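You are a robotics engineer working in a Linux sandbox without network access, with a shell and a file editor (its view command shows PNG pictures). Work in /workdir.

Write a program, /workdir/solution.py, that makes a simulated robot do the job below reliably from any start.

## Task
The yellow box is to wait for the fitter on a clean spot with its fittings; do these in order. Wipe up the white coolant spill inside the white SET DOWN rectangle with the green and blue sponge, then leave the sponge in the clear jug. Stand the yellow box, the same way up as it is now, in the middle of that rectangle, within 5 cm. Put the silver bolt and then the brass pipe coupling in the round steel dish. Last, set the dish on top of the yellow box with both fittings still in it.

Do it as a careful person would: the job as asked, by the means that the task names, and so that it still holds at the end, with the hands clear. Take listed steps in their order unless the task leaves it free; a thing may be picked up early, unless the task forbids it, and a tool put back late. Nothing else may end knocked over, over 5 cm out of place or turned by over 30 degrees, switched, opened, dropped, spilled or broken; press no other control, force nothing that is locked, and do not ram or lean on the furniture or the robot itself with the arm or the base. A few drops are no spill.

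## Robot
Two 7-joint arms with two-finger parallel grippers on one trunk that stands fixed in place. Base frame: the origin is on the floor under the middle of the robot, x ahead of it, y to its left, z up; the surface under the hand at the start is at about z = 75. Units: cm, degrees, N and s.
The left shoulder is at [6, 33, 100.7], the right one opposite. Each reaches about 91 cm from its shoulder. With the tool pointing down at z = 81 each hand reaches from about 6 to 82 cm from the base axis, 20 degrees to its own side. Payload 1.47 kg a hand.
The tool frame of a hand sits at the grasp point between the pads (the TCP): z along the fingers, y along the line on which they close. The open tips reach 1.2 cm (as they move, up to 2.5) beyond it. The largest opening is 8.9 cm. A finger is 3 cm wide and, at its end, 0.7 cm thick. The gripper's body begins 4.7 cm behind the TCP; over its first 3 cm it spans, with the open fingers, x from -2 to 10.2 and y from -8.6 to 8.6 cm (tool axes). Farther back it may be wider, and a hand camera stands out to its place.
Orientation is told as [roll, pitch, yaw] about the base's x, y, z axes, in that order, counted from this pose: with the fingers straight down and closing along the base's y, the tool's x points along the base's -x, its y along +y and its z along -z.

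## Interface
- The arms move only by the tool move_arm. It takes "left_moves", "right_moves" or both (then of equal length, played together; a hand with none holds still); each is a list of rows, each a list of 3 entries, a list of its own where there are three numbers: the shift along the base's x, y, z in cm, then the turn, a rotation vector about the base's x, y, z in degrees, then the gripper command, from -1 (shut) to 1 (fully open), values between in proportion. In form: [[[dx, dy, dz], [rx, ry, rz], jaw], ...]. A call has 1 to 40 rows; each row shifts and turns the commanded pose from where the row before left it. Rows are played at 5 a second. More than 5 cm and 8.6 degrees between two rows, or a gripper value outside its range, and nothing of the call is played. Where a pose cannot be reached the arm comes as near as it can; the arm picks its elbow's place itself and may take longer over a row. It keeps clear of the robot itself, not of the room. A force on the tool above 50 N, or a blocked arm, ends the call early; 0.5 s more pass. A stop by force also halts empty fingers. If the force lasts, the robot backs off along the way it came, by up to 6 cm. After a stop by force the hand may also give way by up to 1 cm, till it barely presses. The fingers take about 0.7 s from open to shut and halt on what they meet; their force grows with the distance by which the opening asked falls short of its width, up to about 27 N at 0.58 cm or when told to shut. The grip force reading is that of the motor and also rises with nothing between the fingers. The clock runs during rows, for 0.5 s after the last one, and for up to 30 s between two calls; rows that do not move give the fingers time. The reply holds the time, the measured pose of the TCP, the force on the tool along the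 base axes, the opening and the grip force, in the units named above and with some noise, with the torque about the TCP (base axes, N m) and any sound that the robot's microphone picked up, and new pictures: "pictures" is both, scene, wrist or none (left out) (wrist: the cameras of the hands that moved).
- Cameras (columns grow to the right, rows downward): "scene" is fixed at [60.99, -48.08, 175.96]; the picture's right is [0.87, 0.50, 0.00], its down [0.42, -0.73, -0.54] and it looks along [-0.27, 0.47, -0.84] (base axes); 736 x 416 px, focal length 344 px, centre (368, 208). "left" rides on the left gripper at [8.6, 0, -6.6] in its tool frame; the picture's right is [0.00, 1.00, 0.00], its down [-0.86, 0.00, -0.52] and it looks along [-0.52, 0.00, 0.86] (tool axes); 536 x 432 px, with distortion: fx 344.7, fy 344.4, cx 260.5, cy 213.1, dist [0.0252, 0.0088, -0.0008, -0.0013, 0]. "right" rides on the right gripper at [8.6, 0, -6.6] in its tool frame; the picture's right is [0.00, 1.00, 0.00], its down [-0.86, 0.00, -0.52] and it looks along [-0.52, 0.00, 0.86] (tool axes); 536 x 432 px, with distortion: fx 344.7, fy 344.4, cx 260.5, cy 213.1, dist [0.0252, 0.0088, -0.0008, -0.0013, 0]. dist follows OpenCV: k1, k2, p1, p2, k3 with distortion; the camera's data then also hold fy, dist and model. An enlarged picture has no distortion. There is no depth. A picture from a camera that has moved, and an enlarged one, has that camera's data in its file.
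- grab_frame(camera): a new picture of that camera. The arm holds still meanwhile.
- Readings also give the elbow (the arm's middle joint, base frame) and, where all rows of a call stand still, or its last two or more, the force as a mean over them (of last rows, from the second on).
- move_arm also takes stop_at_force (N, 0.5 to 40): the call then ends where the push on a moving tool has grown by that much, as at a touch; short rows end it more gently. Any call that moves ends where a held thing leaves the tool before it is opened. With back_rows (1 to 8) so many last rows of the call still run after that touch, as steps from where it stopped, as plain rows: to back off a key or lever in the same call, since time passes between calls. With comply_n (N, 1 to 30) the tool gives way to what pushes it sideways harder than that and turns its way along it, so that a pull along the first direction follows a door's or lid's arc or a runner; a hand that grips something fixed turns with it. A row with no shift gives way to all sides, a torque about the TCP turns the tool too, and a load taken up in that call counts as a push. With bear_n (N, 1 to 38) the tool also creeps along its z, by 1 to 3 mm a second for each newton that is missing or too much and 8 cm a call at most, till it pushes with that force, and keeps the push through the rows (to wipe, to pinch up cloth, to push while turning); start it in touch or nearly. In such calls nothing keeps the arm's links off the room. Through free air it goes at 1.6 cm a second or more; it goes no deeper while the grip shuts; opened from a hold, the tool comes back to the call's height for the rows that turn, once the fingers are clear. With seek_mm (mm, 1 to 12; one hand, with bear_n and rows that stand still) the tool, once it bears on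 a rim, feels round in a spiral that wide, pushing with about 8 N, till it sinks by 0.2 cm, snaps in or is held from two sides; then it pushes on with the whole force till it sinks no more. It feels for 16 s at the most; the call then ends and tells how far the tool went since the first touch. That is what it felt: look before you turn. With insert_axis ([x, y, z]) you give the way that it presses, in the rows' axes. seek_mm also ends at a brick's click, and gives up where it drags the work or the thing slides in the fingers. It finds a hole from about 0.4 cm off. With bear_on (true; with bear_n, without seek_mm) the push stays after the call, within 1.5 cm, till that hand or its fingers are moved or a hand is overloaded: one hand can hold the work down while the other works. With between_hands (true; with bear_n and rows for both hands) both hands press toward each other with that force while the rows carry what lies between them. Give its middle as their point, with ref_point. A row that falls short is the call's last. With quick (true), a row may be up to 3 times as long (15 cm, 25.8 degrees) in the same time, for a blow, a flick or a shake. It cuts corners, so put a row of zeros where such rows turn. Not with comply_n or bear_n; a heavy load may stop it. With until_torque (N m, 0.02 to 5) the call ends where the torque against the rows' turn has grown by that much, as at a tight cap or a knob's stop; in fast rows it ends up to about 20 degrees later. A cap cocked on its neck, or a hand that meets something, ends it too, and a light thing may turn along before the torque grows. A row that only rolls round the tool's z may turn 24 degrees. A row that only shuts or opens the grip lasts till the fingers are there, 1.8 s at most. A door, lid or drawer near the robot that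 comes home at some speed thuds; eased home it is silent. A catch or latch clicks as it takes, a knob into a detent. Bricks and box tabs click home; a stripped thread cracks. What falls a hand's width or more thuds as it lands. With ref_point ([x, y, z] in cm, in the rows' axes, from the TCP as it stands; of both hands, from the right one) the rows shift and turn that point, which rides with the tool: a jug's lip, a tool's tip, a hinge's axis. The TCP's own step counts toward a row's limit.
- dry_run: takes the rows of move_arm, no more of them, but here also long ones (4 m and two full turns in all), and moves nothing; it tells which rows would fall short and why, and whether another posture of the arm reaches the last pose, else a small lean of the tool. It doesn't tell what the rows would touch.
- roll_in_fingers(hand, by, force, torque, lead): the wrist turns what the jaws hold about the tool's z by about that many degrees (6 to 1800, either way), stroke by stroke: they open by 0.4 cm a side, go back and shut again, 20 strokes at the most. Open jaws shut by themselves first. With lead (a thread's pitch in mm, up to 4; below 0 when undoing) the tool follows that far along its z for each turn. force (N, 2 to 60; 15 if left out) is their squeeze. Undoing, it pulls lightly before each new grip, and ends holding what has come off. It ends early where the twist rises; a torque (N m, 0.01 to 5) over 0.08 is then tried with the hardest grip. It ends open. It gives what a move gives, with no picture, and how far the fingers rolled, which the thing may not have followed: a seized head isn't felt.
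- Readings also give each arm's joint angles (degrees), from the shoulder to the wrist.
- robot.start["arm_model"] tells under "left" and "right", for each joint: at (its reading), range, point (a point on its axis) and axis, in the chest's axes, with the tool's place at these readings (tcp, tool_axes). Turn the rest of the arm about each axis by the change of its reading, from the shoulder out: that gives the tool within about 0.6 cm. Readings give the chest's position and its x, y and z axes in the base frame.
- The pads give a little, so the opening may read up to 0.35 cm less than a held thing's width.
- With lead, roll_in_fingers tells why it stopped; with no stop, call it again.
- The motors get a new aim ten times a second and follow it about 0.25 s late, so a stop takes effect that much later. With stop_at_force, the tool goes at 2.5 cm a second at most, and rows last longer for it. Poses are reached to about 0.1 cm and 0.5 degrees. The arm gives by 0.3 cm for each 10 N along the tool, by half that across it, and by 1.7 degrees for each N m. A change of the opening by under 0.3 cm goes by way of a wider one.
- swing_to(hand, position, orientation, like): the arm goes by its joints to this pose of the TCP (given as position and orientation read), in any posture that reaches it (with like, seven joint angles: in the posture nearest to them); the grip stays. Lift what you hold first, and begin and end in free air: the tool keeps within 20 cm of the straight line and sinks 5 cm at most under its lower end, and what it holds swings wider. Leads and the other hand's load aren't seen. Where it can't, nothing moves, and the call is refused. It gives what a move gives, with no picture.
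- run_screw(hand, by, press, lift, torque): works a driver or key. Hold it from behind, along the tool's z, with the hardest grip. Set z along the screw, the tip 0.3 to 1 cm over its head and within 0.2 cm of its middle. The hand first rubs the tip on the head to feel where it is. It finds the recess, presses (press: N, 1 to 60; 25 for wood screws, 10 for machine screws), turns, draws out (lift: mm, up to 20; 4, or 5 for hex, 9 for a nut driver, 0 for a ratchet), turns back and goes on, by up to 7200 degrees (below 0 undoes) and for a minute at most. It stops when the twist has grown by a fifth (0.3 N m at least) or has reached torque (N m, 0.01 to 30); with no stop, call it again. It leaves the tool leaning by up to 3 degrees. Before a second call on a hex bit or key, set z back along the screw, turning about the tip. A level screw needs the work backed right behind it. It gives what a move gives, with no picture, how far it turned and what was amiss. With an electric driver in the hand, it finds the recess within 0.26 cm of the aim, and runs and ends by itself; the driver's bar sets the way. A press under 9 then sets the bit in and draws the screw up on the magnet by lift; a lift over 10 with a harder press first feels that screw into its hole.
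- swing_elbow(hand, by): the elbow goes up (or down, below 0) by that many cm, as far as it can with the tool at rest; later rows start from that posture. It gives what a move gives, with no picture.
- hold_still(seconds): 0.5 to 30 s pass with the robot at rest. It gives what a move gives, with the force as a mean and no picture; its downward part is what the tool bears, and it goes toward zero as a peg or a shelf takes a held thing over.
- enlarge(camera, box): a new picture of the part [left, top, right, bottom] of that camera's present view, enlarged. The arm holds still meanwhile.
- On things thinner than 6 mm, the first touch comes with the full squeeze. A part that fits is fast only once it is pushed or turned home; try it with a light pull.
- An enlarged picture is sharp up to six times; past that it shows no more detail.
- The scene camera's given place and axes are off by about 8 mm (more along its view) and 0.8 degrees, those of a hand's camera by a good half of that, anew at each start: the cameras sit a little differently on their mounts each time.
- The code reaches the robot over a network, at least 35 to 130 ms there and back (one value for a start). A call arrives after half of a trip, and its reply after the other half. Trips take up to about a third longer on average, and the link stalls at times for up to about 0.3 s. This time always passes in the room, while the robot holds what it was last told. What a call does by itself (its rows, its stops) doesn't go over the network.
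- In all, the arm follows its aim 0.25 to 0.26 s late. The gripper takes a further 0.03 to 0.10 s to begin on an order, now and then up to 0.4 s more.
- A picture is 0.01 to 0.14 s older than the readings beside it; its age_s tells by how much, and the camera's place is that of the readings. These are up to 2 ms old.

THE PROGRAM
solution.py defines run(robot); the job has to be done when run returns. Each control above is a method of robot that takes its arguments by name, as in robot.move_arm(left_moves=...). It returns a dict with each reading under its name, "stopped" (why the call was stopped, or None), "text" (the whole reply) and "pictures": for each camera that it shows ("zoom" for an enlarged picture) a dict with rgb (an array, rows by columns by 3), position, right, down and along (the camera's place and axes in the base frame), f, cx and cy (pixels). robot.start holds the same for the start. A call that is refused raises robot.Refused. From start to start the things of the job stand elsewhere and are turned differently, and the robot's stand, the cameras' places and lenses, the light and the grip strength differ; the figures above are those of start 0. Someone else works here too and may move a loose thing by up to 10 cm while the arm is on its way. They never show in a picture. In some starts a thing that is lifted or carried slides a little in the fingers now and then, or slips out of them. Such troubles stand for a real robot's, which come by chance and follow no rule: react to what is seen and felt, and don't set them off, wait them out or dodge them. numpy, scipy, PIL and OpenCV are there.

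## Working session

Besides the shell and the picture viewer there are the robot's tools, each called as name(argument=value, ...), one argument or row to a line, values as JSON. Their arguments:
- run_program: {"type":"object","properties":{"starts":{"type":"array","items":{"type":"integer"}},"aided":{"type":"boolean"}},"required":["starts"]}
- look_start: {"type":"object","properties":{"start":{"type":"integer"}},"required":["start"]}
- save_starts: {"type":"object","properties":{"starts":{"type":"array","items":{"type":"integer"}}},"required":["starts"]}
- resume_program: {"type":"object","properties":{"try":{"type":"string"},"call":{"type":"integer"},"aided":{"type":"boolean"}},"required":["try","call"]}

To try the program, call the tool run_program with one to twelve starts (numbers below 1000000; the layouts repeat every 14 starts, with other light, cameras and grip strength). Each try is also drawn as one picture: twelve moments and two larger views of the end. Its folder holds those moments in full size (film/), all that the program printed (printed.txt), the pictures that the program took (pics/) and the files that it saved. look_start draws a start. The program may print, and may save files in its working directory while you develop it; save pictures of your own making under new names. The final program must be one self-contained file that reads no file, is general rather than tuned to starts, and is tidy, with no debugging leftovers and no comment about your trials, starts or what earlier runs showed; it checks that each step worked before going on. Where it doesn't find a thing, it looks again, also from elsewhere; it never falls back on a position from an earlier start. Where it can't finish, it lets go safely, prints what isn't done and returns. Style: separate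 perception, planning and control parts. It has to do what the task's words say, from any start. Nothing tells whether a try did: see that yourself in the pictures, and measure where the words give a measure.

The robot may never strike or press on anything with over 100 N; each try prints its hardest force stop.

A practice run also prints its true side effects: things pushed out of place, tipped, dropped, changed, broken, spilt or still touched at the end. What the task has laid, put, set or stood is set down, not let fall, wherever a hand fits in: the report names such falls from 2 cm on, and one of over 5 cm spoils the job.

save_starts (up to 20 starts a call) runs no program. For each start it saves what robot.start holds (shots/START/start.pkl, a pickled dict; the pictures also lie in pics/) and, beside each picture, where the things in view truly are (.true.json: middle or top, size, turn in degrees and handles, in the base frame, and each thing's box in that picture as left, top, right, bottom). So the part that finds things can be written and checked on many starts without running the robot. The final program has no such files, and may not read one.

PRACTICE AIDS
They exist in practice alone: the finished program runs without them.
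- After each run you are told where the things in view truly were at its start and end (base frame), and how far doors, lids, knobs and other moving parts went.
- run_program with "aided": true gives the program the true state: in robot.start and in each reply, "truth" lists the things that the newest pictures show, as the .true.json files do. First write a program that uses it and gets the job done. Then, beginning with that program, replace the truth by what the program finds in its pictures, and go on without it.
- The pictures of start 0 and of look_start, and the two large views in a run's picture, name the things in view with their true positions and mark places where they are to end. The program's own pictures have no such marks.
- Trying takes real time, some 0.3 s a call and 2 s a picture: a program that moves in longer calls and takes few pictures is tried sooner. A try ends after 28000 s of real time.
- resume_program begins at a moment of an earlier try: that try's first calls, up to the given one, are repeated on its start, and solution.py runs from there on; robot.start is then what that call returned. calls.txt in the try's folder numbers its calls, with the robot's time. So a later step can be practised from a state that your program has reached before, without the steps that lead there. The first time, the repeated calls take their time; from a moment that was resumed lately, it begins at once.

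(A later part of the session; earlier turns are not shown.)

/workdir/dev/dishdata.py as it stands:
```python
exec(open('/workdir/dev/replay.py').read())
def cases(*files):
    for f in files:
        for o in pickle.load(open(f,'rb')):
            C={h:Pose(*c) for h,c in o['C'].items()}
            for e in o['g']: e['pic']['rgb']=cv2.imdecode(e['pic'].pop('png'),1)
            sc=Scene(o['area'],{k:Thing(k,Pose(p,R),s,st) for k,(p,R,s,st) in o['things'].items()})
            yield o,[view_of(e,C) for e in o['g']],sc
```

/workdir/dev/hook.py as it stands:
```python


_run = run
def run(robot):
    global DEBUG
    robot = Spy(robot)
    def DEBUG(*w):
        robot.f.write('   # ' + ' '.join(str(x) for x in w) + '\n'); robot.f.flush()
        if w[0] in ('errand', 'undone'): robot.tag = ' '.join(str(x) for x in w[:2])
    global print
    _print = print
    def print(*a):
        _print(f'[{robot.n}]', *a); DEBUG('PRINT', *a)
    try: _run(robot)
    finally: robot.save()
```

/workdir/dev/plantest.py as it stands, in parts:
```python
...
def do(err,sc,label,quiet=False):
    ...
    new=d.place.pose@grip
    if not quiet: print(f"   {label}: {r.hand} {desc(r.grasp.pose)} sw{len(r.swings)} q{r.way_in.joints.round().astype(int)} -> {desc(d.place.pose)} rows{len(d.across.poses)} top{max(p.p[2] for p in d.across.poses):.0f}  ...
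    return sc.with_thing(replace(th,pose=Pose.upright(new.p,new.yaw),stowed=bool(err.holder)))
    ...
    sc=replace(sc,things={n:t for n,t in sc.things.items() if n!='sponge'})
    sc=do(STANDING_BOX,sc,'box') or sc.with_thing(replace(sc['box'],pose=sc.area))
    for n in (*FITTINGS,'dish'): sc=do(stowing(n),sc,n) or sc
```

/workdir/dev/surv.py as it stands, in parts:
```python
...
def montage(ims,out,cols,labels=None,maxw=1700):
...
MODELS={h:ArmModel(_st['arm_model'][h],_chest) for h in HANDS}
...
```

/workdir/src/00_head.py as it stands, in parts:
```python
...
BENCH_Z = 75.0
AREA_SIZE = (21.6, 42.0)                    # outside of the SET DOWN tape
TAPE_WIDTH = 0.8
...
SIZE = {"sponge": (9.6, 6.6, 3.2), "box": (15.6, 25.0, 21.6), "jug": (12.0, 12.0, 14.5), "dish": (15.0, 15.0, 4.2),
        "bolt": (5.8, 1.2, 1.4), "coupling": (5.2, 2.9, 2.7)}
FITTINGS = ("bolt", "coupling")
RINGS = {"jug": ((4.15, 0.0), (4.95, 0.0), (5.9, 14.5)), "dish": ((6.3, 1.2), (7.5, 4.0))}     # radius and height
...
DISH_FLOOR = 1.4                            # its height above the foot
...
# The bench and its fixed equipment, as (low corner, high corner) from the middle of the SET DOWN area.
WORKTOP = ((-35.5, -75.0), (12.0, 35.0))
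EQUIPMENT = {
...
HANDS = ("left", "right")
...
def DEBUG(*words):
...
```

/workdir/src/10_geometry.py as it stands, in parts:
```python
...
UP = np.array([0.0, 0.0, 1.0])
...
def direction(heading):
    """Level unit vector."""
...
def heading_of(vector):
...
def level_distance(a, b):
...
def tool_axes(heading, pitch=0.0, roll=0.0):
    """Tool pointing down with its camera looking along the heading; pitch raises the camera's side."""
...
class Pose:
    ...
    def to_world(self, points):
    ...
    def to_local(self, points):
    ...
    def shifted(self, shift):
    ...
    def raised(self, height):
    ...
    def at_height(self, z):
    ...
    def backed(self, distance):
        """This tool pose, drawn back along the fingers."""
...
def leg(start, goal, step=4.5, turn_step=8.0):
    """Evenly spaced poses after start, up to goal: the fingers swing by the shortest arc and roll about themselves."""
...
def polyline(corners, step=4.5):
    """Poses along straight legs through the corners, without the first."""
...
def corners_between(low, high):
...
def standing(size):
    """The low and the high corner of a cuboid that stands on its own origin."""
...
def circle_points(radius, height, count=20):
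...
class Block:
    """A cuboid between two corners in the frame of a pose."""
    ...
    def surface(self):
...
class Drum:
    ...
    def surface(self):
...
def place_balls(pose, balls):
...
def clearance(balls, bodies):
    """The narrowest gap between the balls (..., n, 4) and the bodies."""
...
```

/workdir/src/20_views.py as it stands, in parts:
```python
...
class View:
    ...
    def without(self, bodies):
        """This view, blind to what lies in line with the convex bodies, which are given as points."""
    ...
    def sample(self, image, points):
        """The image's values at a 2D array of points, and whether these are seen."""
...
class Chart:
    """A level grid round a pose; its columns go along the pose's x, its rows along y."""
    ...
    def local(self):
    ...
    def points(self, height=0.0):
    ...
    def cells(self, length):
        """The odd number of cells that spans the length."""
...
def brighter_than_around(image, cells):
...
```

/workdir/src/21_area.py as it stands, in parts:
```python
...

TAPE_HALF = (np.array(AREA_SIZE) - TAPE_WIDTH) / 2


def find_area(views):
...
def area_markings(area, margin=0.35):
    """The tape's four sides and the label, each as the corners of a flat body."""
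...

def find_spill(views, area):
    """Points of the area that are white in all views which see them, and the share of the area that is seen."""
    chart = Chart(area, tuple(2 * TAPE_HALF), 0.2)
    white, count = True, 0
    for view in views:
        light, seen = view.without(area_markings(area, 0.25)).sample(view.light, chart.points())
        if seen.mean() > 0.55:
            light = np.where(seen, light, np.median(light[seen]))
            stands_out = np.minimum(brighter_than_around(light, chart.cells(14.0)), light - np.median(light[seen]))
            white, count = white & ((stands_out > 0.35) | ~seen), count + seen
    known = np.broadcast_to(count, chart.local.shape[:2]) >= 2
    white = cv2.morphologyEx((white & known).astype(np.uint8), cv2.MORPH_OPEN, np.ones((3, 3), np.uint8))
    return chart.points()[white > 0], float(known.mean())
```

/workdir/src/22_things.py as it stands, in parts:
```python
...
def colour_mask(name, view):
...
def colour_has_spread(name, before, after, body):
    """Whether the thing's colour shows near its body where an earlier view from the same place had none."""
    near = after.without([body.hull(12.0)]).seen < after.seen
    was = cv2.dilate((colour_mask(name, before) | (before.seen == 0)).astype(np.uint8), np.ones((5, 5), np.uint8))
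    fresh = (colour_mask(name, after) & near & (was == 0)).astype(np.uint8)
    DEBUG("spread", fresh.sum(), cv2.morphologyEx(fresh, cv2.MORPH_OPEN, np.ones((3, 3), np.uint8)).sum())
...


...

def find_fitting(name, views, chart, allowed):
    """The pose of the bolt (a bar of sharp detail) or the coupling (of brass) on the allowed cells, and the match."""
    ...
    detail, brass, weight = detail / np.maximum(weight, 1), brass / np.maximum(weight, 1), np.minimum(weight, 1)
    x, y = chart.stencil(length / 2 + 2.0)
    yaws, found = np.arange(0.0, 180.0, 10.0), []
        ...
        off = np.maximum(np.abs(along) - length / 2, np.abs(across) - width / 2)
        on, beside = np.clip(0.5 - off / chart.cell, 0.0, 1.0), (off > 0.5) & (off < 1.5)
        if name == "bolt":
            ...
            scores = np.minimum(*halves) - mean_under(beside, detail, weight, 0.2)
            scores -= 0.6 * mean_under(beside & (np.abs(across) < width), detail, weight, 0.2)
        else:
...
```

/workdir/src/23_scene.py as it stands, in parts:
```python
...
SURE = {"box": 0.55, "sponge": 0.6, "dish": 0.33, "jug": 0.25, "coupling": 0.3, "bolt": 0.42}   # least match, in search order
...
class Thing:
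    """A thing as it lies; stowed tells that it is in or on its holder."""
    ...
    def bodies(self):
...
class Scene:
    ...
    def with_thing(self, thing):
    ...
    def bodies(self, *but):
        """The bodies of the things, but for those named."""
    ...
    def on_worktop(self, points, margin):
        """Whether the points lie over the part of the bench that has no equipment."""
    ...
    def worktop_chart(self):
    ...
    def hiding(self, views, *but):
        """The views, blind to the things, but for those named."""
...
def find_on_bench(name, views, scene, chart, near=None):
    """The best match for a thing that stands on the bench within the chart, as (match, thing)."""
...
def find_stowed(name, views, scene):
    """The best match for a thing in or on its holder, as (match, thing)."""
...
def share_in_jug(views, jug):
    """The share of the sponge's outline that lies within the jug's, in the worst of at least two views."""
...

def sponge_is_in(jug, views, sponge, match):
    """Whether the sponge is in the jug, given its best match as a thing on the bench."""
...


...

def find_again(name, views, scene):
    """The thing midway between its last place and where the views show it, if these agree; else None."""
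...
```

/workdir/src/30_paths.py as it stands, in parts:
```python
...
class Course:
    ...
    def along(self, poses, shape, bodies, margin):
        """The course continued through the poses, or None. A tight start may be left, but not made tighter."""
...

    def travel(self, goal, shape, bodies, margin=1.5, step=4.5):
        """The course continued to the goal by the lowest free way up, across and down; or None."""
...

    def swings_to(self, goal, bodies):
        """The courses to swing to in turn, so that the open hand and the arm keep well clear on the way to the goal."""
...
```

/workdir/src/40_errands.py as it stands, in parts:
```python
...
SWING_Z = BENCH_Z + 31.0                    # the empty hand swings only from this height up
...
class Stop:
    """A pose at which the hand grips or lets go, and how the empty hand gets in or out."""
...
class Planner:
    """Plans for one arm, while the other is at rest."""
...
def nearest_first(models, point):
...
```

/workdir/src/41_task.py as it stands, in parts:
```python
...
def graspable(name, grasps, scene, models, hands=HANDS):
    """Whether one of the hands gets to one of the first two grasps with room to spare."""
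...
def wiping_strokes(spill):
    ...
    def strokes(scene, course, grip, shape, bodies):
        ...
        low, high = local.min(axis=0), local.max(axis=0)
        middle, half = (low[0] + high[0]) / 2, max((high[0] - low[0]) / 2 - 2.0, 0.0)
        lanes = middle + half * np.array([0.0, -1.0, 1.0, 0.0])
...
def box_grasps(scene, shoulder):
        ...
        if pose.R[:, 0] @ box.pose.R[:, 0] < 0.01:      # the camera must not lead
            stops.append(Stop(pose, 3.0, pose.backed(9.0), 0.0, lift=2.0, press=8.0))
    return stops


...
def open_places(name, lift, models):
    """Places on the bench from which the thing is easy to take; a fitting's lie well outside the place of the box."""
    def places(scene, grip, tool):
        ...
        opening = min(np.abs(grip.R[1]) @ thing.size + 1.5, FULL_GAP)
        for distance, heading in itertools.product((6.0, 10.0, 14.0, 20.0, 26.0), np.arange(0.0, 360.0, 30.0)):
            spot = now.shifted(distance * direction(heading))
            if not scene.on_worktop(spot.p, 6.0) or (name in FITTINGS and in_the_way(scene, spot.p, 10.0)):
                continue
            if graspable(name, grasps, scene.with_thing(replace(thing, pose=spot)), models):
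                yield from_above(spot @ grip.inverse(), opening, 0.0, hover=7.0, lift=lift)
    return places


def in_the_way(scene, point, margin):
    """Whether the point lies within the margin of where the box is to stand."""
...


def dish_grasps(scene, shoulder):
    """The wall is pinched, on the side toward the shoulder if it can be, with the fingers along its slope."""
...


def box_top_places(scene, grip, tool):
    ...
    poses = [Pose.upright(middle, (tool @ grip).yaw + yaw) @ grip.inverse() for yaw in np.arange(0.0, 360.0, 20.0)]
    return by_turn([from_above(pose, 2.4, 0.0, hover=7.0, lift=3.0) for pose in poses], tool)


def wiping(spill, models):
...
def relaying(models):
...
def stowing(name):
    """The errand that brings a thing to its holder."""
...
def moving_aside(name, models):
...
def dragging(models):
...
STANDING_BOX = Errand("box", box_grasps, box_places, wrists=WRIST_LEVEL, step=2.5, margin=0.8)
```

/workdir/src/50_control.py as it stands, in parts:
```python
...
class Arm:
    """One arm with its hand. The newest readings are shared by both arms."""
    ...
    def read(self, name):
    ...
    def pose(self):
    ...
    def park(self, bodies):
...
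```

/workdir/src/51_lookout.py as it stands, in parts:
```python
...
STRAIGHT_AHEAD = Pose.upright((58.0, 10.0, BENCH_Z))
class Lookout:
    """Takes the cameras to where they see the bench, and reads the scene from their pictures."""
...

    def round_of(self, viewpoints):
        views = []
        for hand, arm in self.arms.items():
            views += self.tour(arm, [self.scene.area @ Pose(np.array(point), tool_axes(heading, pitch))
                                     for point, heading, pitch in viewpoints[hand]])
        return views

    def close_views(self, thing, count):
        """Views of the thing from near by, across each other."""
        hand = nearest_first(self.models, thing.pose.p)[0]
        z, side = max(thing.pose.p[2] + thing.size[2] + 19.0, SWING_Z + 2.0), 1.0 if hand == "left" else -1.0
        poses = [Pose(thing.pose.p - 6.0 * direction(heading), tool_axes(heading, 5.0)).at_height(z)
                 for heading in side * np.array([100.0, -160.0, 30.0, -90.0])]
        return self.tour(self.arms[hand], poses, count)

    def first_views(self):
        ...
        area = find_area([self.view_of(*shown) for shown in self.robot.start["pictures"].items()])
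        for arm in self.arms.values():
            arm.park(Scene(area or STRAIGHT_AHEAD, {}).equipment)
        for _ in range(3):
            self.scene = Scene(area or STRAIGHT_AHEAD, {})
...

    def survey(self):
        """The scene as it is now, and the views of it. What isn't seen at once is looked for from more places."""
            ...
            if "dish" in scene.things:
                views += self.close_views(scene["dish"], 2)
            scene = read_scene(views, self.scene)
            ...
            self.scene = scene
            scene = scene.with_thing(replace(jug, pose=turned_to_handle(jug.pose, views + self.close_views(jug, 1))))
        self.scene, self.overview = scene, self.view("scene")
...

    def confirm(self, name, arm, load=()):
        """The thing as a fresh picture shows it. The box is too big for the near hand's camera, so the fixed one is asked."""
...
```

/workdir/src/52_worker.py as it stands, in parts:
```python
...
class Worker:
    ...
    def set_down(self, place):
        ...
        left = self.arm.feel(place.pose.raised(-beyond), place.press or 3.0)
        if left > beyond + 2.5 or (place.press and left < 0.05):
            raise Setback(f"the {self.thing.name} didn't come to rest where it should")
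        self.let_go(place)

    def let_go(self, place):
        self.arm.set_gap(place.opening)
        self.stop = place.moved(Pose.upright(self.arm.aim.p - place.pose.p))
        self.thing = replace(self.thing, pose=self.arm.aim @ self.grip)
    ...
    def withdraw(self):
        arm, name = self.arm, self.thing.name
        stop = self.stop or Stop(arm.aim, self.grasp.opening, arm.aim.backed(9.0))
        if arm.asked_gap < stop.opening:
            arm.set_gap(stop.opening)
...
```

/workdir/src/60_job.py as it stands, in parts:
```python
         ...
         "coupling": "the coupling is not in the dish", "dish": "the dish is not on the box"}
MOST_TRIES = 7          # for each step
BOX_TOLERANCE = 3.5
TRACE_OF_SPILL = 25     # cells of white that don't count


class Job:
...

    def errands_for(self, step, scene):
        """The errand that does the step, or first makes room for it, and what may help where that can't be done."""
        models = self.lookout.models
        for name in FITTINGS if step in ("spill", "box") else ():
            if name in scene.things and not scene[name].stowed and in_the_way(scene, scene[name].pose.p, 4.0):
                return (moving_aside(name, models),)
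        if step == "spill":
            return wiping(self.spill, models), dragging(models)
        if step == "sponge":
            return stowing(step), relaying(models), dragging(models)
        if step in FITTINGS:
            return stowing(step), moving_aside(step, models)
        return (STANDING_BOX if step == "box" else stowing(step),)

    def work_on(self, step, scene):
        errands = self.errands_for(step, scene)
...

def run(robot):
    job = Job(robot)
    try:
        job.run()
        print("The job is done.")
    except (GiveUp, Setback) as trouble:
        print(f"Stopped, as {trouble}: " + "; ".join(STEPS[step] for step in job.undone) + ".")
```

View /workdir/v/a.png

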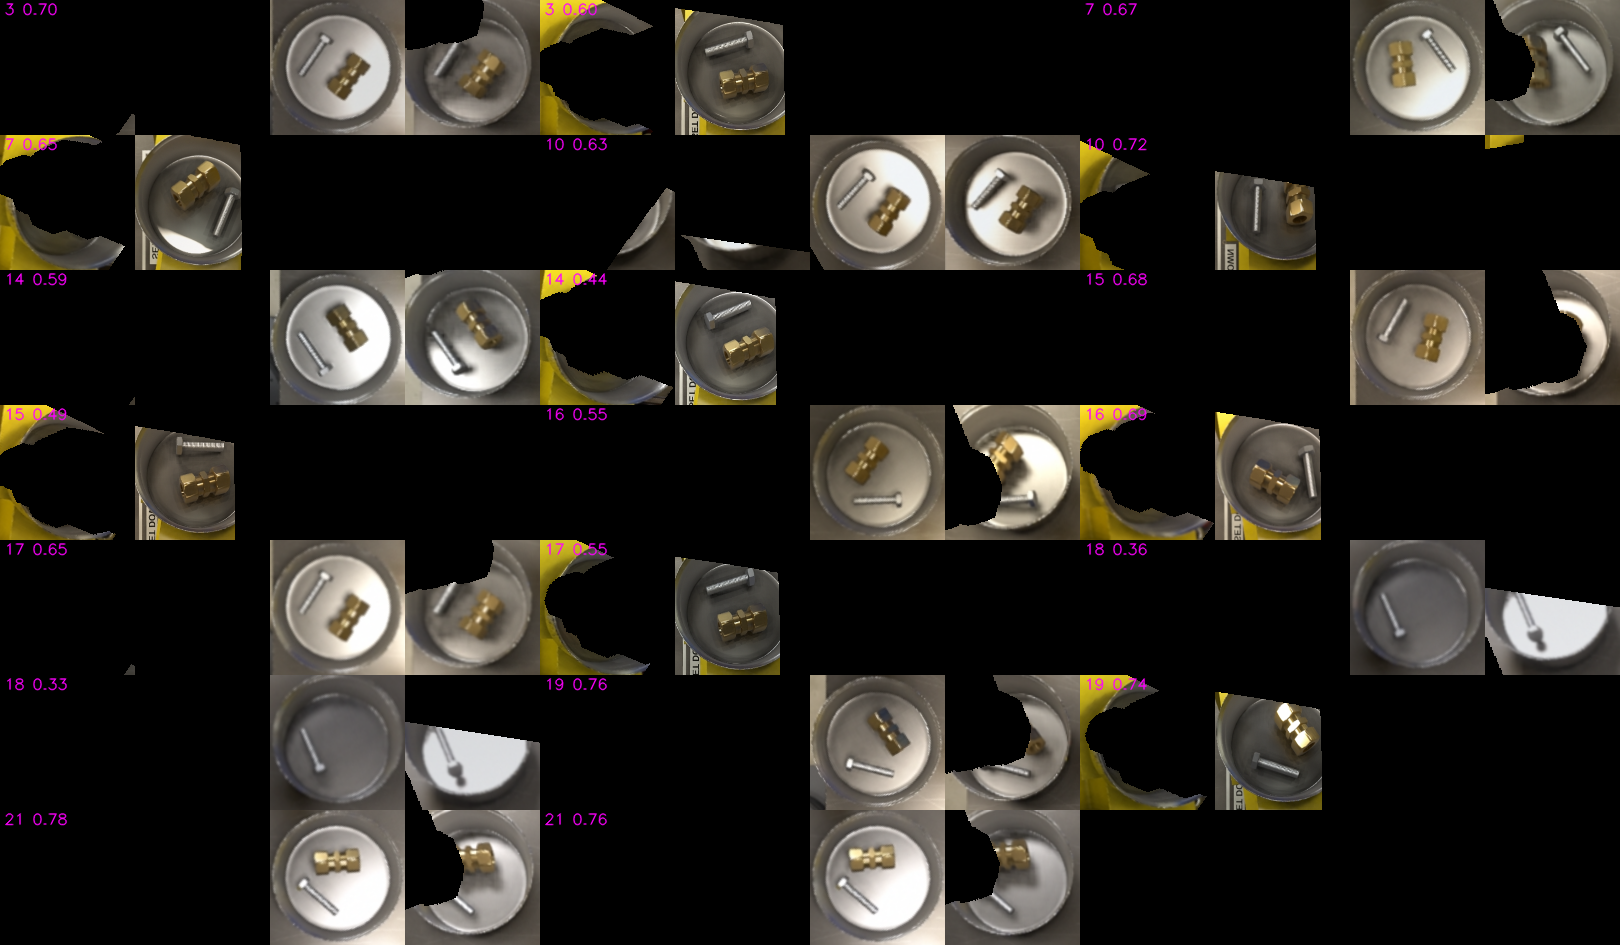

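```bash
cd /workdir && cat > /tmp/a.py <<'E'
exec(open('/workdir/dev/dishdata.py').read())
src=open('/workdir/src/22_things.py').read(); ff=src[src.index('def find_fitting'):]
def variant(gap,pen,name):
    s=ff.replace('def find_fitting','def '+name).replace('(off > 0.5) & (off < 1.5)',f'(off > {gap}) & (off < {gap+1})').replace('scores -= 0.6 *',f'scores -= {pen} *').replace('length / 2 + 2.0','length / 2 + 2.2')
    exec(s,globals()); return globals()[name]
V=[variant(0.5,0.6,'f0'),variant(0.8,0.6,'f1'),variant(1.0,0.6,'f2')]
def rings(dish):
    out=[]
    for r,h in RINGS['dish']:
        pts=[circle_points(r+d,h,24) for d in (-0.45,0.45)]
        out+=[dish.pose.p+np.array([pts[0][i],pts[1][i],pts[0][i-1],pts[1][i-1]]) for i in range(24)]
    return out
R=[];B=[]
for o,views,sc in cases('/tmp/d1.pkl','/tmp/d2.pkl'):
    views=views[:4]
    s2=replace(sc,things={k:t for k,t in sc.things.items() if k!='bolt'}); d=sc['dish']
    chart = Chart(d.pose.raised(DISH_FLOOR), (16.0, 16.0), 0.12)
    vs=s2.hiding(views,'bolt','dish',*(['box'] if d.stowed else [])); vr=[v.without(rings(d)) for v in vs]
    al=np.linalg.norm(chart.local,axis=2)<5.6
    R.append([o['key'][0]]+[f('bolt',w,chart,al)[1] for w in (vs,vr) for f in V])
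    ch=s2.worktop_chart(); vb=[v.without(area_markings(sc.area)) for v in s2.hiding(views,'bolt')]
    B.append([not o['key'][0]]+[f('bolt',vb,ch,s2.on_worktop(ch.points(),0.4))[1] for f in V])
for R in (np.array(R),np.array(B)):
    t=R[:,0]>0
    print('true lowest\n',np.sort(R[t,1:],axis=0)[:4]); print('false highest\n',np.sort(R[~t,1:],axis=0)[-4:])
E
python3 /tmp/a.py
```

```text
true lowest
 [[0.33 0.36 0.38 0.34 0.36 0.38]
 [0.36 0.37 0.39 0.35 0.37 0.39]
 [0.44 0.4  0.43 0.49 0.5  0.56]
 [0.49 0.57 0.55 0.5  0.59 0.61]]
false highest
 [[0.25 0.32 0.35 0.26 0.3  0.3 ]
 [0.3  0.34 0.35 0.29 0.32 0.32]
 [0.3  0.35 0.36 0.32 0.34 0.35]
 [0.32 0.38 0.41 0.37 0.41 0.43]]
true lowest
 [[0.64 0.69 0.7 ]
 [0.65 0.7  0.71]
 [0.65 0.71 0.72]
 [0.65 0.72 0.73]]
false highest
 [[0.35 0.38 0.38]
 [0.36 0.38 0.39]
 [0.39 0.4  0.41]
 [0.44 0.47 0.47]]
```

```bash
cd /workdir && cat > /tmp/a.py <<'E'
exec(open('/workdir/dev/dishdata.py').read())
F=[]
for o,views,sc in cases('/tmp/d1.pkl','/tmp/d2.pkl'):
    views=views[:4]
    s2=replace(sc,things={k:t for k,t in sc.things.items() if k!='bolt'})
    m,t=find_on_bench('bolt',views,s2,s2.worktop_chart()) if o['key'][0] else find_stowed('bolt',views,s2)
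    ch=Chart(t.pose,(12,12),0.1); row=[]
    hv=s2.hiding(views,'bolt','dish',*(['box'] if o['key'][2] else []))
    for v in hv:
        im,seen=v.sample(v.rgb,ch.points(0.7)); row.append(im*(0.35+0.65*seen[...,None]))
    F.append((m,o['key'][0],np.hstack(row),f"{o['run'][9:]} {m:.2f} {sc.area.to_local(t.pose.p)[:2].round()}"))
a=sorted([f for f in F if f[1]],key=lambda f:-f[0])[:9]+sorted([f for f in F if not f[1]],key=lambda f:-f[0])[:6]
montage([f[2] for f in a],'/workdir/v/a.png',3,[f[3] for f in a])
E
python3 /tmp/a.py
```

```text
(no output)
```

View /workdir/v/a.png

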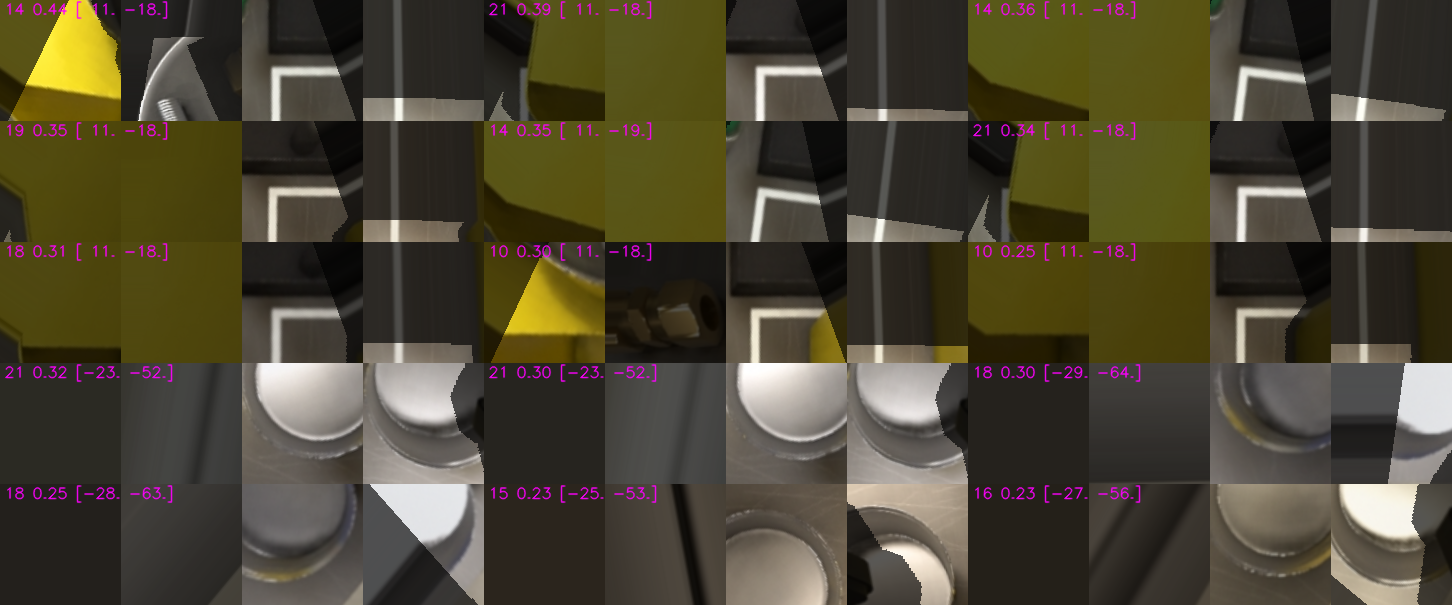

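```bash
cd /workdir && cat > dev/ed.py <<'E'
def sub(f,a,b,n=1):
    f='/workdir/src/'+f if '/' not in f else f
    s=open(f).read(); assert s.count(a)>=1,(f,a); assert n==0 or s.count(a)==n,(f,a,s.count(a)); open(f,'w').write(s.replace(a,b))
def between(f,a,b,new):
    """replaces from the start of a up to (not including) b; b=None: to the end"""
    f='/workdir/src/'+f if '/' not in f else f
    s=open(f).read(); assert s.count(a)==1,(f,a,s.count(a)); i=s.index(a); j=len(s) if b is None else s.index(b,i+1)
    open(f,'w').write(s[:i]+new+s[j:])
E
python3 - <<'E'
exec(open('/workdir/dev/ed.py').read())
sub('00_head.py','WORKTOP = ((-35.5, -75.0), (12.0, 35.0))','WORKTOP = ((-35.5, -75.0), (10.6, 35.0))')
sub('22_things.py','''    was = cv2.dilate((colour_mask(name, before) | (before.seen == 0)).astype(np.uint8), np.ones((5, 5), np.uint8))
''','''    unknown = (before.seen == 0) | (before.rgb[..., :2].min(axis=2) > 225)
    was = cv2.dilate((colour_mask(name, before) | unknown).astype(np.uint8), np.ones((5, 5), np.uint8))
''')
sub('22_things.py','where an earlier view from the same place had none."""','where an earlier view had neither it nor glare."""')
between('23_scene.py','def sponge_is_in(','def find_again(','''def find_thing(name, views, scene, before):
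    """The best of the matches that are sure enough, as (match, thing). Less will do where the thing was last put."""
    last = before.things.get(name)
    found = [(*find_on_bench(name, views, scene, scene.worktop_chart()), SURE[name]),
             (*find_stowed(name, views, scene), SURE[name] * (0.6 if last and last.stowed else 1.0))]
    DEBUG(name, [(round(m, 2), t and t.pose and t.pose.p[:2].round(1).tolist()) for m, t, _ in found])
    match, thing = max([pair for *pair, least in found if pair[0] > least], key=lambda pair: pair[0], default=(0.0, None))
    if name == "jug" and last and (thing is None or level_distance(thing.pose.p, last.pose.p) < 0.5):
        return match, last
    return match, thing


def sponge_is_in(jug, views, sponge, match, last):
    """Whether the sponge is in the jug, given its best match as a thing on the bench and how it was last known."""
    DEBUG("in jug", share_in_jug(views, jug))
    if sponge and sponge.bodies[0].distance(jug.pose.p) < 3.0:
        return True
    return match < 0.8 and ((last and last.stowed) or share_in_jug(views, jug) > 0.9)


def read_scene(views, before):
    """All things that the views show for sure. A jug that hasn't moved keeps the turn that it had before."""
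    scene, matches = Scene(before.area, {}), {}
    for name in SURE:
        matches[name], thing = find_thing(name, views, scene, before)
        if thing is None:
            continue
        scene = scene.with_thing(thing)
        if name == "jug" and sponge_is_in(thing, views, scene.things.get("sponge"), matches["sponge"],
                                          before.things.get("sponge")):
            scene = scene.with_thing(Thing("sponge", thing.pose, (2.0, 2.0, SIZE["sponge"][0]), True))
    return scene


''')
# low routes
between('30_paths.py','    def travel(','    def swings_to(','''    def routes(self, goal):
        """Ways to the goal as lists of corners, those first that stay lowest, so that a slip does the least harm."""
        start, lowest = self.pose, min(self.pose.p[2], goal.p[2])
        back = direction(heading_of(start.p - goal.p))
        for distance in (18.0, 22.0, 26.0) if goal.p[2] > lowest + 10.0 else ():
            if distance < level_distance(start.p, goal.p):
                above = goal.shifted(distance * back)
                yield [start, above.at_height(lowest), above, goal]
        for height in [lowest, lowest + 2.5] + [z for z in BENCH_Z + np.array([12.0, 22.0, 30.0, 38.0]) if z > lowest + 4.0]:
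            yield [start, start.at_height(max(height, start.p[2])), goal.at_height(max(height, goal.p[2])), goal]

    def travel(self, goal, shape, bodies, margin=1.5, step=4.5):
        """The course continued to the goal by the first free route, or None."""
        if clearance(place_balls(goal, shape), bodies) < margin:
            return None
        for corners in self.routes(goal):
            poses = polyline(corners, step)
            balls = np.array([place_balls(pose, shape) for pose in [goal, *poses[len(poses) // 3::3]]])
            if clearance(balls, bodies).min() > margin and balls[..., 2].min() > BENCH_Z + 0.8:
                course = self.along(poses, shape, bodies, margin)
                if course:
                    return course
        return None

''')
sub('41_task.py','lift=2.0, press=8.0','lift=1.5, press=8.0',2)
between('41_task.py','def in_the_way(','def dish_grasps(','''def kept_clear(scene, for_box=True):
    """The bodies that no fitting should lie in: the area and, while it is to be brought there, the lane of the box."""
    area, box = Block(scene.area, *standing((*AREA_SIZE, 5.0))), scene.things.get("box")
    lane = [box.pose, *leg(box.pose, scene.area)] if box and for_box else []
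    return [area, *(Block(pose, *standing(SIZE["box"])) for pose in lane)]


def lies_in(thing, bodies, margin):
    return min(body.distance(thing.bodies[0].surface()).min() for body in bodies) < margin


''')
sub('41_task.py','''            if not scene.on_worktop(spot.p, 6.0) or (name in FITTINGS and in_the_way(scene, spot.p, 10.0)):
                continue
            if graspable(name, grasps, scene.with_thing(replace(thing, pose=spot)), models):
''','''            laid = replace(thing, pose=spot)
            if not scene.on_worktop(spot.p, 6.0) or (name in FITTINGS and lies_in(laid, kept_clear(scene), 4.0)):
                continue
            if graspable(name, grasps, scene.with_thing(laid), models):
''')
sub('41_task.py',"a fitting's lie well outside the place of the box.","a fitting's are out of the way of the box.")
sub('41_task.py','hover=7.0, lift=3.0) for pose in poses], tool)','hover=7.0, lift=2.5) for pose in poses], tool)')
between('60_job.py','    def errands_for(','    def work_on(','''    def errands_for(self, step, scene):
        """The errands that make room for the step, the one that does it, and those that may help where it can't be done."""
        models = self.lookout.models
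        loose = [scene[name] for name in FITTINGS if name in scene.things and not scene[name].stowed]
        clearing = [moving_aside(thing.name, models) for thing in loose
                    if lies_in(thing, kept_clear(scene, step == "box"), 2.0 if step == "box" else 0.0)]
        if step == "spill":
            return [*clearing, wiping(self.spill, models), dragging(models)]
        if step == "sponge":
            return [stowing(step), relaying(models), dragging(models)]
        if step == "box":
            return [*clearing, STANDING_BOX]
        return [stowing(step), *([moving_aside(step, models)] if step in FITTINGS else [])]

''')
sub('60_job.py','MOST_TRIES = 7 ','MOST_TRIES = 9 ')
sub('52_worker.py','''        self.let_go(place)

    def let_go''','''        self.let_go(place)
        if self.thing.name != "sponge":
            self.lookout.expect(replace(self.thing, stowed=self.errand.holder is not None))

    def let_go''')
sub('51_lookout.py','''    def confirm(self''','''    def expect(self, thing):
        self.scene = self.scene.with_thing(thing)

    def confirm(self''')
sub('52_worker.py','''        stop = self.stop or Stop(arm.aim, self.grasp.opening, arm.aim.backed(9.0))
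''','''        stop = self.stop or Stop(arm.aim, self.grasp.opening if arm.gap > 0.05 else 0.0, arm.aim.backed(9.0))
''')
s=open('dev/plantest.py').read()
s=s.replace("    sc=do(STANDING_BOX","""    for n in FITTINGS:
        if lies_in(sc[n],kept_clear(sc),2.0): sc=do(moving_aside(n,MODELS),sc,'aside '+n) or sc
    sc=do(STANDING_BOX""").replace("top{max(p.p[2] for p in d.across.poses):.0f}","top{max(p.p[2] for p in d.across.poses):.1f} high{sum(p.p[2]>88 for p in d.across.poses)}")
open('dev/plantest.py','w').write(s)
E
(python3 dev/plantest.py 0 1 2 3 4 5 6 > /tmp/p1.txt &  python3 dev/plantest.py 7 8 9 10 11 12 13 > /tmp/p2.txt; wait); cat /tmp/p1.txt /tmp/p2.txt | grep -E "^[0-9]|box:|NONE|room 0|aside|dish:" | sed -E 's/\{.*//; s/ sw[0-9] q\[[^]]*\]//' | cut -c1-190
```

```text
0 [61. 12.] 
   aside coupling: right [51. -6. 78.] tilt0 hd-65 -> [43. -1. 78.] tilt0 hd-65 rows3 top80.7 high0 room 3.5/3.5 t0.1
   box: right [ 54. -30.  96.] tilt90 hd70 -> [58. 14. 96.] tilt90 hd70 rows18 top98.0 high18 room 1.8/1.8 t0.1
   dish: right [ 31. -32.  79.] tilt20 hd167 -> [ 60.   4. 101.] tilt20 hd167 rows24 top103.0 high15 room 1.7/1.7 t0.5
1 [66. 12.] 
   aside coupling: right [ 53. -17.  78.] tilt12 hd-59 -> [ 48. -14.  78.] tilt12 hd-59 rows2 top81.2 high0 room 2.7/2.6 t0.2
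   box: right [ 60. -36.  96.] tilt90 hd80 -> [64. 13. 96.] tilt90 hd72 rows20 top98.0 high20 room 2.2/1.6 t0.1
   bolt: right [ 42. -19.  78.] tilt12 hd119 -> [ 40. -35.  79.] tilt12 hd119 rows5 top85.9 high0 room 0.6/0.6 t0.3
   dish: right [ 36. -44.  79.] tilt20 hd163 -> [ 65.   4. 101.] tilt20 hd163 rows28 top103.0 high15 room 1.6/1.6 t0.8
2 [66. 22.] 
   box: right [ 60. -26.  96.] tilt90 hd-90 -> [64. 22. 96.] tilt90 hd-98 rows20 top98.0 high20 room 2.3/2.3 t0.1
   dish: right [ 34. -25.  79.] tilt20 hd-124 -> [ 60.  18. 101.] tilt20 hd-64 rows26 top103.0 high15 room 1.6/1.6 t0.1
3 [66. 12.] 
   box: right [ 60. -32.  96.] tilt90 hd80 -> [64. 13. 96.] tilt90 hd80 rows18 top98.0 high18 room 2.2/1.5 t0.0
   dish: right [ 43. -34.  79.] tilt20 hd-142 -> [ 67.   4. 101.] tilt20 hd178 rows24 top103.0 high15 room 1.7/1.7 t0.8
4 [66. 17.] 
   box: right [ 60. -31.  96.] tilt90 hd80 -> [63. 18. 96.] tilt90 hd80 rows20 top98.0 high20 room 2.2/2.2 t0.1
   dish: right [ 43. -37.  79.] tilt20 hd173 -> [ 59.  16. 101.] tilt20 hd-87 rows29 top103.0 high14 room 1.8/1.5 t0.4
5 [61. 22.] 
   wipe: NONE t0.0
   aside coupling: right [47. -6. 78.] tilt0 hd-96 -> [44. -1. 78.] tilt0 hd-96 rows2 top80.7 high0 room 3.3/3.3 t0.1
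   box: right [ 54. -26.  96.] tilt90 hd80 -> [59. 23. 96.] tilt90 hd72 rows20 top98.0 high20 room 2.2/2.0 t0.2
   dish: right [ 39. -21.  79.] tilt20 hd110 -> [ 55.  19. 101.] tilt20 hd-70 rows33 top105.0 high31 room 1.0/1.0 t1.6
6 [61. 12.] 
   aside coupling: left [ 54. -15.  77.] tilt0 hd-74 -> [37. -5. 77.] tilt0 hd-74 rows5 top80.5 high0 room 2.3/1.7 t0.4
   box: right [ 54. -34.  96.] tilt90 hd70 -> [58. 14. 96.] tilt90 hd70 rows20 top98.0 high20 room 1.8/1.8 t0.4
   dish: right [ 31. -31.  79.] tilt20 hd-161 -> [ 55.  13. 101.] tilt20 hd-101 rows26 top103.0 high15 room 1.6/1.6 t0.1
7 [56. 12.] 
   aside bolt: right [ 48. -10.  78.] tilt0 hd-139 -> [ 38. -10.  78.] tilt0 hd-139 rows3 top80.6 high0 room 3.5/3.5 t0.2
   box: left [ 49. -34.  96.] tilt90 hd70 -> [53. 15. 96.] tilt90 hd78 rows20 top98.0 high20 room 1.6/1.4 t0.5
   dish: right [ 28. -41.  79.] tilt20 hd146 -> [ 53.   8. 101.] tilt20 hd146 rows28 top105.0 high26 room 1.8/1.8 t0.3
8 [66. 17.] 
   aside bolt: right [ 58. -10.  78.] tilt12 hd-123 -> [46. -3. 78.] tilt12 hd-123 rows4 top81.0 high0 room 1.9/1.9 t0.7
   box: right [ 60. -28.  96.] tilt90 hd80 -> [63. 18. 96.] tilt90 hd80 rows19 top98.0 high19 room 2.2/2.2 t0.1
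   dish: right [ 40. -40.  79.] tilt20 hd150 -> [ 63.  10. 101.] tilt20 hd150 rows27 top103.0 high15 room 2.1/2.1 t0.2
9 [66. 17.] 
   aside bolt: right [ 48. -25.  78.] tilt35 hd-168 -> [ 41. -13.  78.] tilt35 hd-168 rows4 top81.1 high0 room 1.7/1.7 t0.4
   aside coupling: right [52. -1. 78.] tilt0 hd113 -> [47.  2. 78.] tilt0 hd113 rows2 top80.7 high0 room 8.5/8.5 t0.1
   box: right [ 60. -31.  96.] tilt90 hd80 -> [64. 18. 96.] tilt90 hd80 rows20 top98.0 high20 room 2.2/2.2 t0.1
   dish: right [ 42. -46.  79.] tilt20 hd-143 -> [ 64.  10. 101.] tilt20 hd157 rows29 top103.0 high15 room 1.1/1.1 t1.8
10 [56. 22.] 
   wipe: NONE t0.0
   aside bolt: right [48.  2. 78.] tilt0 hd-33 -> [ 35. -21.  78.] tilt0 hd-33 rows21 top105.0 high16 room 2.2/2.2 t1.4
   box: left [ 50. -22.  96.] tilt90 hd80 -> [55. 22. 96.] tilt90 hd88 rows19 top98.0 high19 room 2.2/1.4 t0.7
   dish: right [23. -5. 79.] tilt20 hd-125 -> [ 51.  21. 101.] tilt20 hd-85 rows22 top103.0 high14 room 1.7/1.5 t0.1
11 [61. 17.] 
   box: right [ 60. -20.  96.] tilt90 hd-90 -> [59. 17. 96.] tilt90 hd-90 rows16 top98.0 high16 room 2.3/1.7 t0.0
   dish: right [ 35. -45.  79.] tilt20 hd160 -> [ 59.  10. 101.] tilt20 hd160 rows29 top103.1 high15 room 1.8/1.8 t0.7
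12 [66. 17.] 
   wipe: left [ 54. -13.  78.] tilt35 hd-175 -> [69.  8. 78.] tilt35 hd180 rows1 top81.4 high0 room 0.8/0.8 t1.6
   box: right [ 60. -31.  96.] tilt90 hd80 -> [64. 18. 96.] tilt90 hd80 rows20 top98.0 high20 room 2.2/2.2 t0.1
   dish: right [ 40. -45.  79.] tilt20 hd-142 -> [ 64.  10. 101.] tilt20 hd158 rows29 top103.0 high15 room 1.6/1.6 t1.1
13 [61. 17.] 
   box: right [ 54. -30.  96.] tilt90 hd80 -> [59. 18. 96.] tilt90 hd80 rows20 top98.0 high20 room 2.2/2.2 t0.1
   dish: right [ 30. -47.  79.] tilt20 hd154 -> [ 59.  10. 101.] tilt20 hd154 rows30 top103.0 high15 room 1.5/1.5 t1.3
```

```bash
cd /workdir && python3 - <<'E'
exec(open('/workdir/dev/ed.py').read())
between('30_paths.py','        for height in [lowest, lowest + 2.5]','    def travel(','''        for height in [lowest, lowest + 2.5] + [z for z in BENCH_Z + np.array([12.0, 22.0, 30.0, 38.0]) if z > lowest + 4.0]:
            first, last = start.at_height(max(height, start.p[2])), goal.at_height(max(height, goal.p[2]))
            yield [start, first, last, goal]
            for aside in (6.0, -6.0, 12.0, -12.0) if max(height, goal.p[2]) < BENCH_Z + 15.0 else ():
                across = leg(first, last, 2.0)
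                if len(across) > 5:
                    yield [start, first, across[len(across) // 2].shifted(aside * np.cross(UP, back)), last, goal]

''')
sub('41_task.py','(6.0, 10.0, 14.0, 20.0, 26.0)','(6.0, 10.0, 14.0, 20.0, 26.0, 32.0, 38.0)')
sub('41_task.py','(name in FITTINGS and lies_in(laid, kept_clear(scene), 4.0))','(name in FITTINGS and lies_in(laid, kept_clear(scene) + scene.bodies(name), 4.0))')
sub('60_job.py','2.0 if step == "box"','1.5 if step == "box"')
sub('/workdir/dev/plantest.py','kept_clear(sc),2.0','kept_clear(sc),1.5')
E
(python3 dev/plantest.py 0 1 5 6  > /tmp/p1.txt &  python3 dev/plantest.py 7 8 9 10 > /tmp/p2.txt; wait); cat /tmp/p1.txt /tmp/p2.txt | grep -E "^[0-9]|NONE|room 0|aside|bolt:|coupling:" | sed -E 's/\{.*//; s/ sw[0-9] q\[[^]]*\]//' | cut -c1-190
```

```text
0 [61. 12.] 
   aside coupling: right [51. -6. 78.] tilt0 hd-65 -> [43. -1. 78.] tilt0 hd-65 rows3 top80.7 high0 room 3.5/3.5 t0.1
   bolt: left [36. 12. 78.] tilt0 hd-127 -> [ 30. -23.  79.] tilt0 hd-127 rows10 top85.5 high0 room 7.9/2.7 t0.1
   coupling: right [43. -1. 78.] tilt0 hd-65 -> [ 34. -25.  79.] tilt0 hd-95 rows7 top85.6 high0 room 2.8/1.5 t0.1
1 [66. 12.] 
   aside coupling: right [ 53. -17.  78.] tilt12 hd-59 -> [48. -8. 78.] tilt12 hd-59 rows3 top81.2 high0 room 2.7/2.7 t0.3
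   bolt: right [ 43. -18.  78.] tilt0 hd-61 -> [ 41. -35.  79.] tilt0 hd-61 rows5 top85.5 high0 room 4.8/1.7 t0.0
   coupling: right [48. -9. 78.] tilt0 hd-149 -> [ 36. -36.  79.] tilt0 hd-104 rows8 top85.6 high0 room 2.8/1.2 t0.1
5 [61. 22.] 
   wipe: NONE t0.0
   bolt: right [28. -8. 78.] tilt0 hd27 -> [ 31. -21.  79.] tilt0 hd12 rows4 top85.5 high0 room 3.6/2.1 t0.2
   coupling: right [47. -6. 78.] tilt0 hd84 -> [ 33. -25.  79.] tilt0 hd39 rows7 top85.6 high0 room 9.2/1.6 t0.1
6 [61. 12.] 
   aside coupling: left [ 54. -15.  77.] tilt0 hd-74 -> [37. -5. 77.] tilt0 hd-74 rows5 top80.5 high0 room 2.3/1.7 t0.4
   bolt: right [ 43. -12.  78.] tilt0 hd-98 -> [ 36. -39.  79.] tilt0 hd-98 rows7 top85.5 high0 room 4.6/2.3 t0.0
   coupling: right [37. -5. 78.] tilt0 hd16 -> [ 31. -39.  79.] tilt0 hd-74 rows12 top85.6 high0 room 9.4/2.0 t0.5
7 [56. 12.] 
   aside bolt: right [ 48. -10.  78.] tilt0 hd-139 -> [ 38. -10.  78.] tilt0 hd-139 rows3 top80.6 high0 room 3.5/3.5 t0.3
   bolt: right [ 38. -10.  78.] tilt0 hd-139 -> [ 30. -32.  79.] tilt0 hd-139 rows7 top85.5 high0 room 4.6/1.9 t0.0
   coupling: right [ 30. -20.  78.] tilt0 hd-3 -> [ 34. -35.  79.] tilt0 hd-108 rows14 top85.6 high0 room 2.5/1.5 t0.5
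8 [66. 17.] 
   aside bolt: right [ 58. -10.  78.] tilt12 hd-123 -> [46. -3. 78.] tilt12 hd-123 rows4 top81.0 high0 room 1.9/1.9 t0.6
   bolt: right [46. -3. 78.] tilt0 hd57 -> [ 41. -31.  79.] tilt0 hd57 rows8 top85.5 high0 room 6.6/2.5 t0.0
   coupling: right [ 37. -12.  78.] tilt0 hd117 -> [ 45. -33.  79.] tilt0 hd87 rows6 top85.6 high0 room 7.1/1.6 t0.1
9 [66. 17.] 
   aside coupling: right [52. -1. 78.] tilt0 hd113 -> [47.  2. 78.] tilt0 hd113 rows2 top80.7 high0 room 8.5/8.5 t0.1
   bolt: right [ 49. -24.  78.] tilt0 hd-168 -> [ 37. -37.  79.] tilt0 hd-168 rows5 top85.5 high0 room 8.7/1.7 t0.0
   coupling: right [47.  2. 78.] tilt0 hd113 -> [ 37. -42.  79.] tilt0 hd158 rows12 top85.6 high0 room 3.2/1.4 t0.2
10 [56. 22.] 
   wipe: NONE t0.0
   aside bolt: right [48.  2. 78.] tilt0 hd147 -> [ 32. -26.  78.] tilt0 hd147 rows22 top105.0 high17 room 2.2/2.2 t1.3
   bolt: right [ 32. -26.  78.] tilt0 hd147 -> [ 28. -12.  79.] tilt0 hd147 rows6 top85.5 high0 room 5.4/2.5 t0.0
   coupling: left [36.  9. 78.] tilt0 hd141 -> [31. -8. 79.] tilt0 hd141 rows5 top85.6 high0 room 4.7/1.7 t0.0
```

```bash
cd /workdir && python3 - <<'E'
exec(open('/workdir/dev/ed.py').read())
between('60_job.py','MOST_TRIES = ','    def errands_for(','''MOST_TRIES = 9          # for each step
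MOST_SETBACKS = 20
MOST_WIPES = 3
BOX_TOLERANCE = 3.5
TRACE_OF_SPILL = 25     # cells of white that don't count


class Job:
    """Looks at the bench, does the first step that isn't done, and looks again, until all are."""

    def __init__(self, robot):
        readings = dict(robot.start)
        self.lookout = Lookout(robot, {hand: Arm(robot, readings, hand) for hand in HANDS})
        self.failed_grasps = []
        self.spill, self.wipes = (), 0
        self.undone = list(STEPS)

    def run(self):
        tries, setbacks = dict.fromkeys(STEPS, 0), 0
        while setbacks < MOST_SETBACKS:
            try:
                scene = self.take_stock()
                steps = [step for step in self.undone if step != "spill" or self.wipes < MOST_WIPES]
                if not steps or tries[steps[0]] == MOST_TRIES:
                    return
                tries[steps[0]] += 1
                self.work_on(steps[0], scene)
            except Setback as setback:
                setbacks += 1
                print(f"Setback: {setback}.")

    def take_stock(self):
        scene, views = self.lookout.survey()
        if not ("sponge" in scene.things and scene["sponge"].stowed):
            self.spill = self.look_for_spill(scene, views)
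            DEBUG("spill", len(self.spill))
        self.undone = [step for step in STEPS if not self.is_done(step, scene)]
        DEBUG("undone", self.undone)
        return scene

    def look_for_spill(self, scene, views):
        """Points that span what is left of the spill. One that no view shows may be anywhere, so the area is wiped widely."""
        spill = find_spill(scene.hiding(views), scene.area)
        if len(spill) or self.wipes:
            return spill
        spill = find_spill(scene.hiding(self.lookout.close_views(scene.area, 3)), scene.area)
        return spill if len(spill) else scene.area.to_world(corners_between((-7.5, -12.0, 0.0), (7.5, 12.0, 0.0)))

    def is_done(self, step, scene):
        if step == "spill":
            return self.wipes > 0 and len(self.spill) == 0
        if step not in scene.things:
            return False
        if step == "box":
            return level_distance(scene["box"].pose.p, scene.area.p) < BOX_TOLERANCE
        return scene[step].stowed

''')
sub('60_job.py','TRACE_OF_SPILL = 25     # cells of white that don\'t count\n','')
between('60_job.py','def run(robot):',None,'''def run(robot):
    job = Job(robot)
    try:
        job.run()
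    except GiveUp as trouble:
        print(f"Stopped: {trouble}.")
    print("Not done: " + "; ".join(STEPS[step] for step in job.undone) + "." if job.undone else "The job is done.")
''')
between('21_area.py','def find_spill(',None,'''def find_spill(views, area):
    """Points of the area that are white in all of two or more views which see them; none for a mere trace."""
    chart = Chart(area, tuple(2 * TAPE_HALF), 0.2)
    white, count = np.ones(chart.local.shape[:2], bool), 0
    for view in views:
        light, seen = view.without(area_markings(area, 0.25)).sample(view.light, chart.points())
        if seen.mean() > 0.55:
            light = np.where(seen, light, np.median(light[seen]))
            stands_out = np.minimum(brighter_than_around(light, chart.cells(14.0)), light - np.median(light[seen]))
            white, count = white & ((stands_out > 0.35) | ~seen), count + seen
    white = cv2.morphologyEx((white & (count >= 2)).astype(np.uint8), cv2.MORPH_OPEN, np.ones((3, 3), np.uint8)) > 0
    DEBUG("known", np.mean(count >= 2), white.sum())
    return chart.points()[white & (white.sum() * chart.cell ** 2 > TRACE_OF_SPILL)]
''')
sub('21_area.py','TAPE_HALF = (np.array(AREA_SIZE) - TAPE_WIDTH) / 2\n','TAPE_HALF = (np.array(AREA_SIZE) - TAPE_WIDTH) / 2\nTRACE_OF_SPILL = 1.0    # square cm\n')
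sub('51_lookout.py','''    def close_views(self, thing, count):
        """Views of the thing from near by, across each other."""
        hand = nearest_first(self.models, thing.pose.p)[0]
        z, side = max(thing.pose.p[2] + thing.size[2] + 19.0, SWING_Z + 2.0), 1.0 if hand == "left" else -1.0
        poses = [Pose(thing.pose.p - 6.0 * direction(heading), tool_axes(heading, 5.0)).at_height(z)
''','''    def close_views(self, spot, count):
        """Views of the spot from near by, across each other."""
        hand = nearest_first(self.models, spot.p)[0]
        z, side = max(spot.p[2] + 22.0, SWING_Z + 2.5), 1.0 if hand == "left" else -1.0
        poses = [Pose(spot.p - 6.0 * direction(heading), tool_axes(heading, 5.0)).at_height(z)
''')
sub('51_lookout.py','self.close_views(scene["dish"], 2)','self.close_views(scene["dish"].pose, 2)')
sub('51_lookout.py','self.close_views(jug, 1)','self.close_views(jug.pose, 1)')
sub('51_lookout.py','''    def round_of(self, viewpoints):
        views = []
''','''    def round_of(self, viewpoints):
        views = []
        for hand, arm in self.arms.items():
            arm.park(Planner(self.models, hand, self.scene).bodies())
''')
sub('51_lookout.py','''        for arm in self.arms.values():
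            arm.park(Scene(area or STRAIGHT_AHEAD, {}).equipment)
''','')
sub('52_worker.py','if left > beyond + 2.5 or','if left > beyond + 2.0 or')
sub('41_task.py','max((high[0] - low[0]) / 2 - 2.0, 0.0)','max((high[0] - low[0]) / 2 - 2.0, 2.0)')
E
grep -h "# spill" runs/01*/trace.txt | awk '$3>0{printf "%s ", $3}'; dev/mk.sh dev/spy.py dev/hook.py
```

```text
1479 1452 1449 1395 1445 1450 1599 1612 1452 1429 1468 1457 1427 1429 1456 1556 1884 solution.py
```

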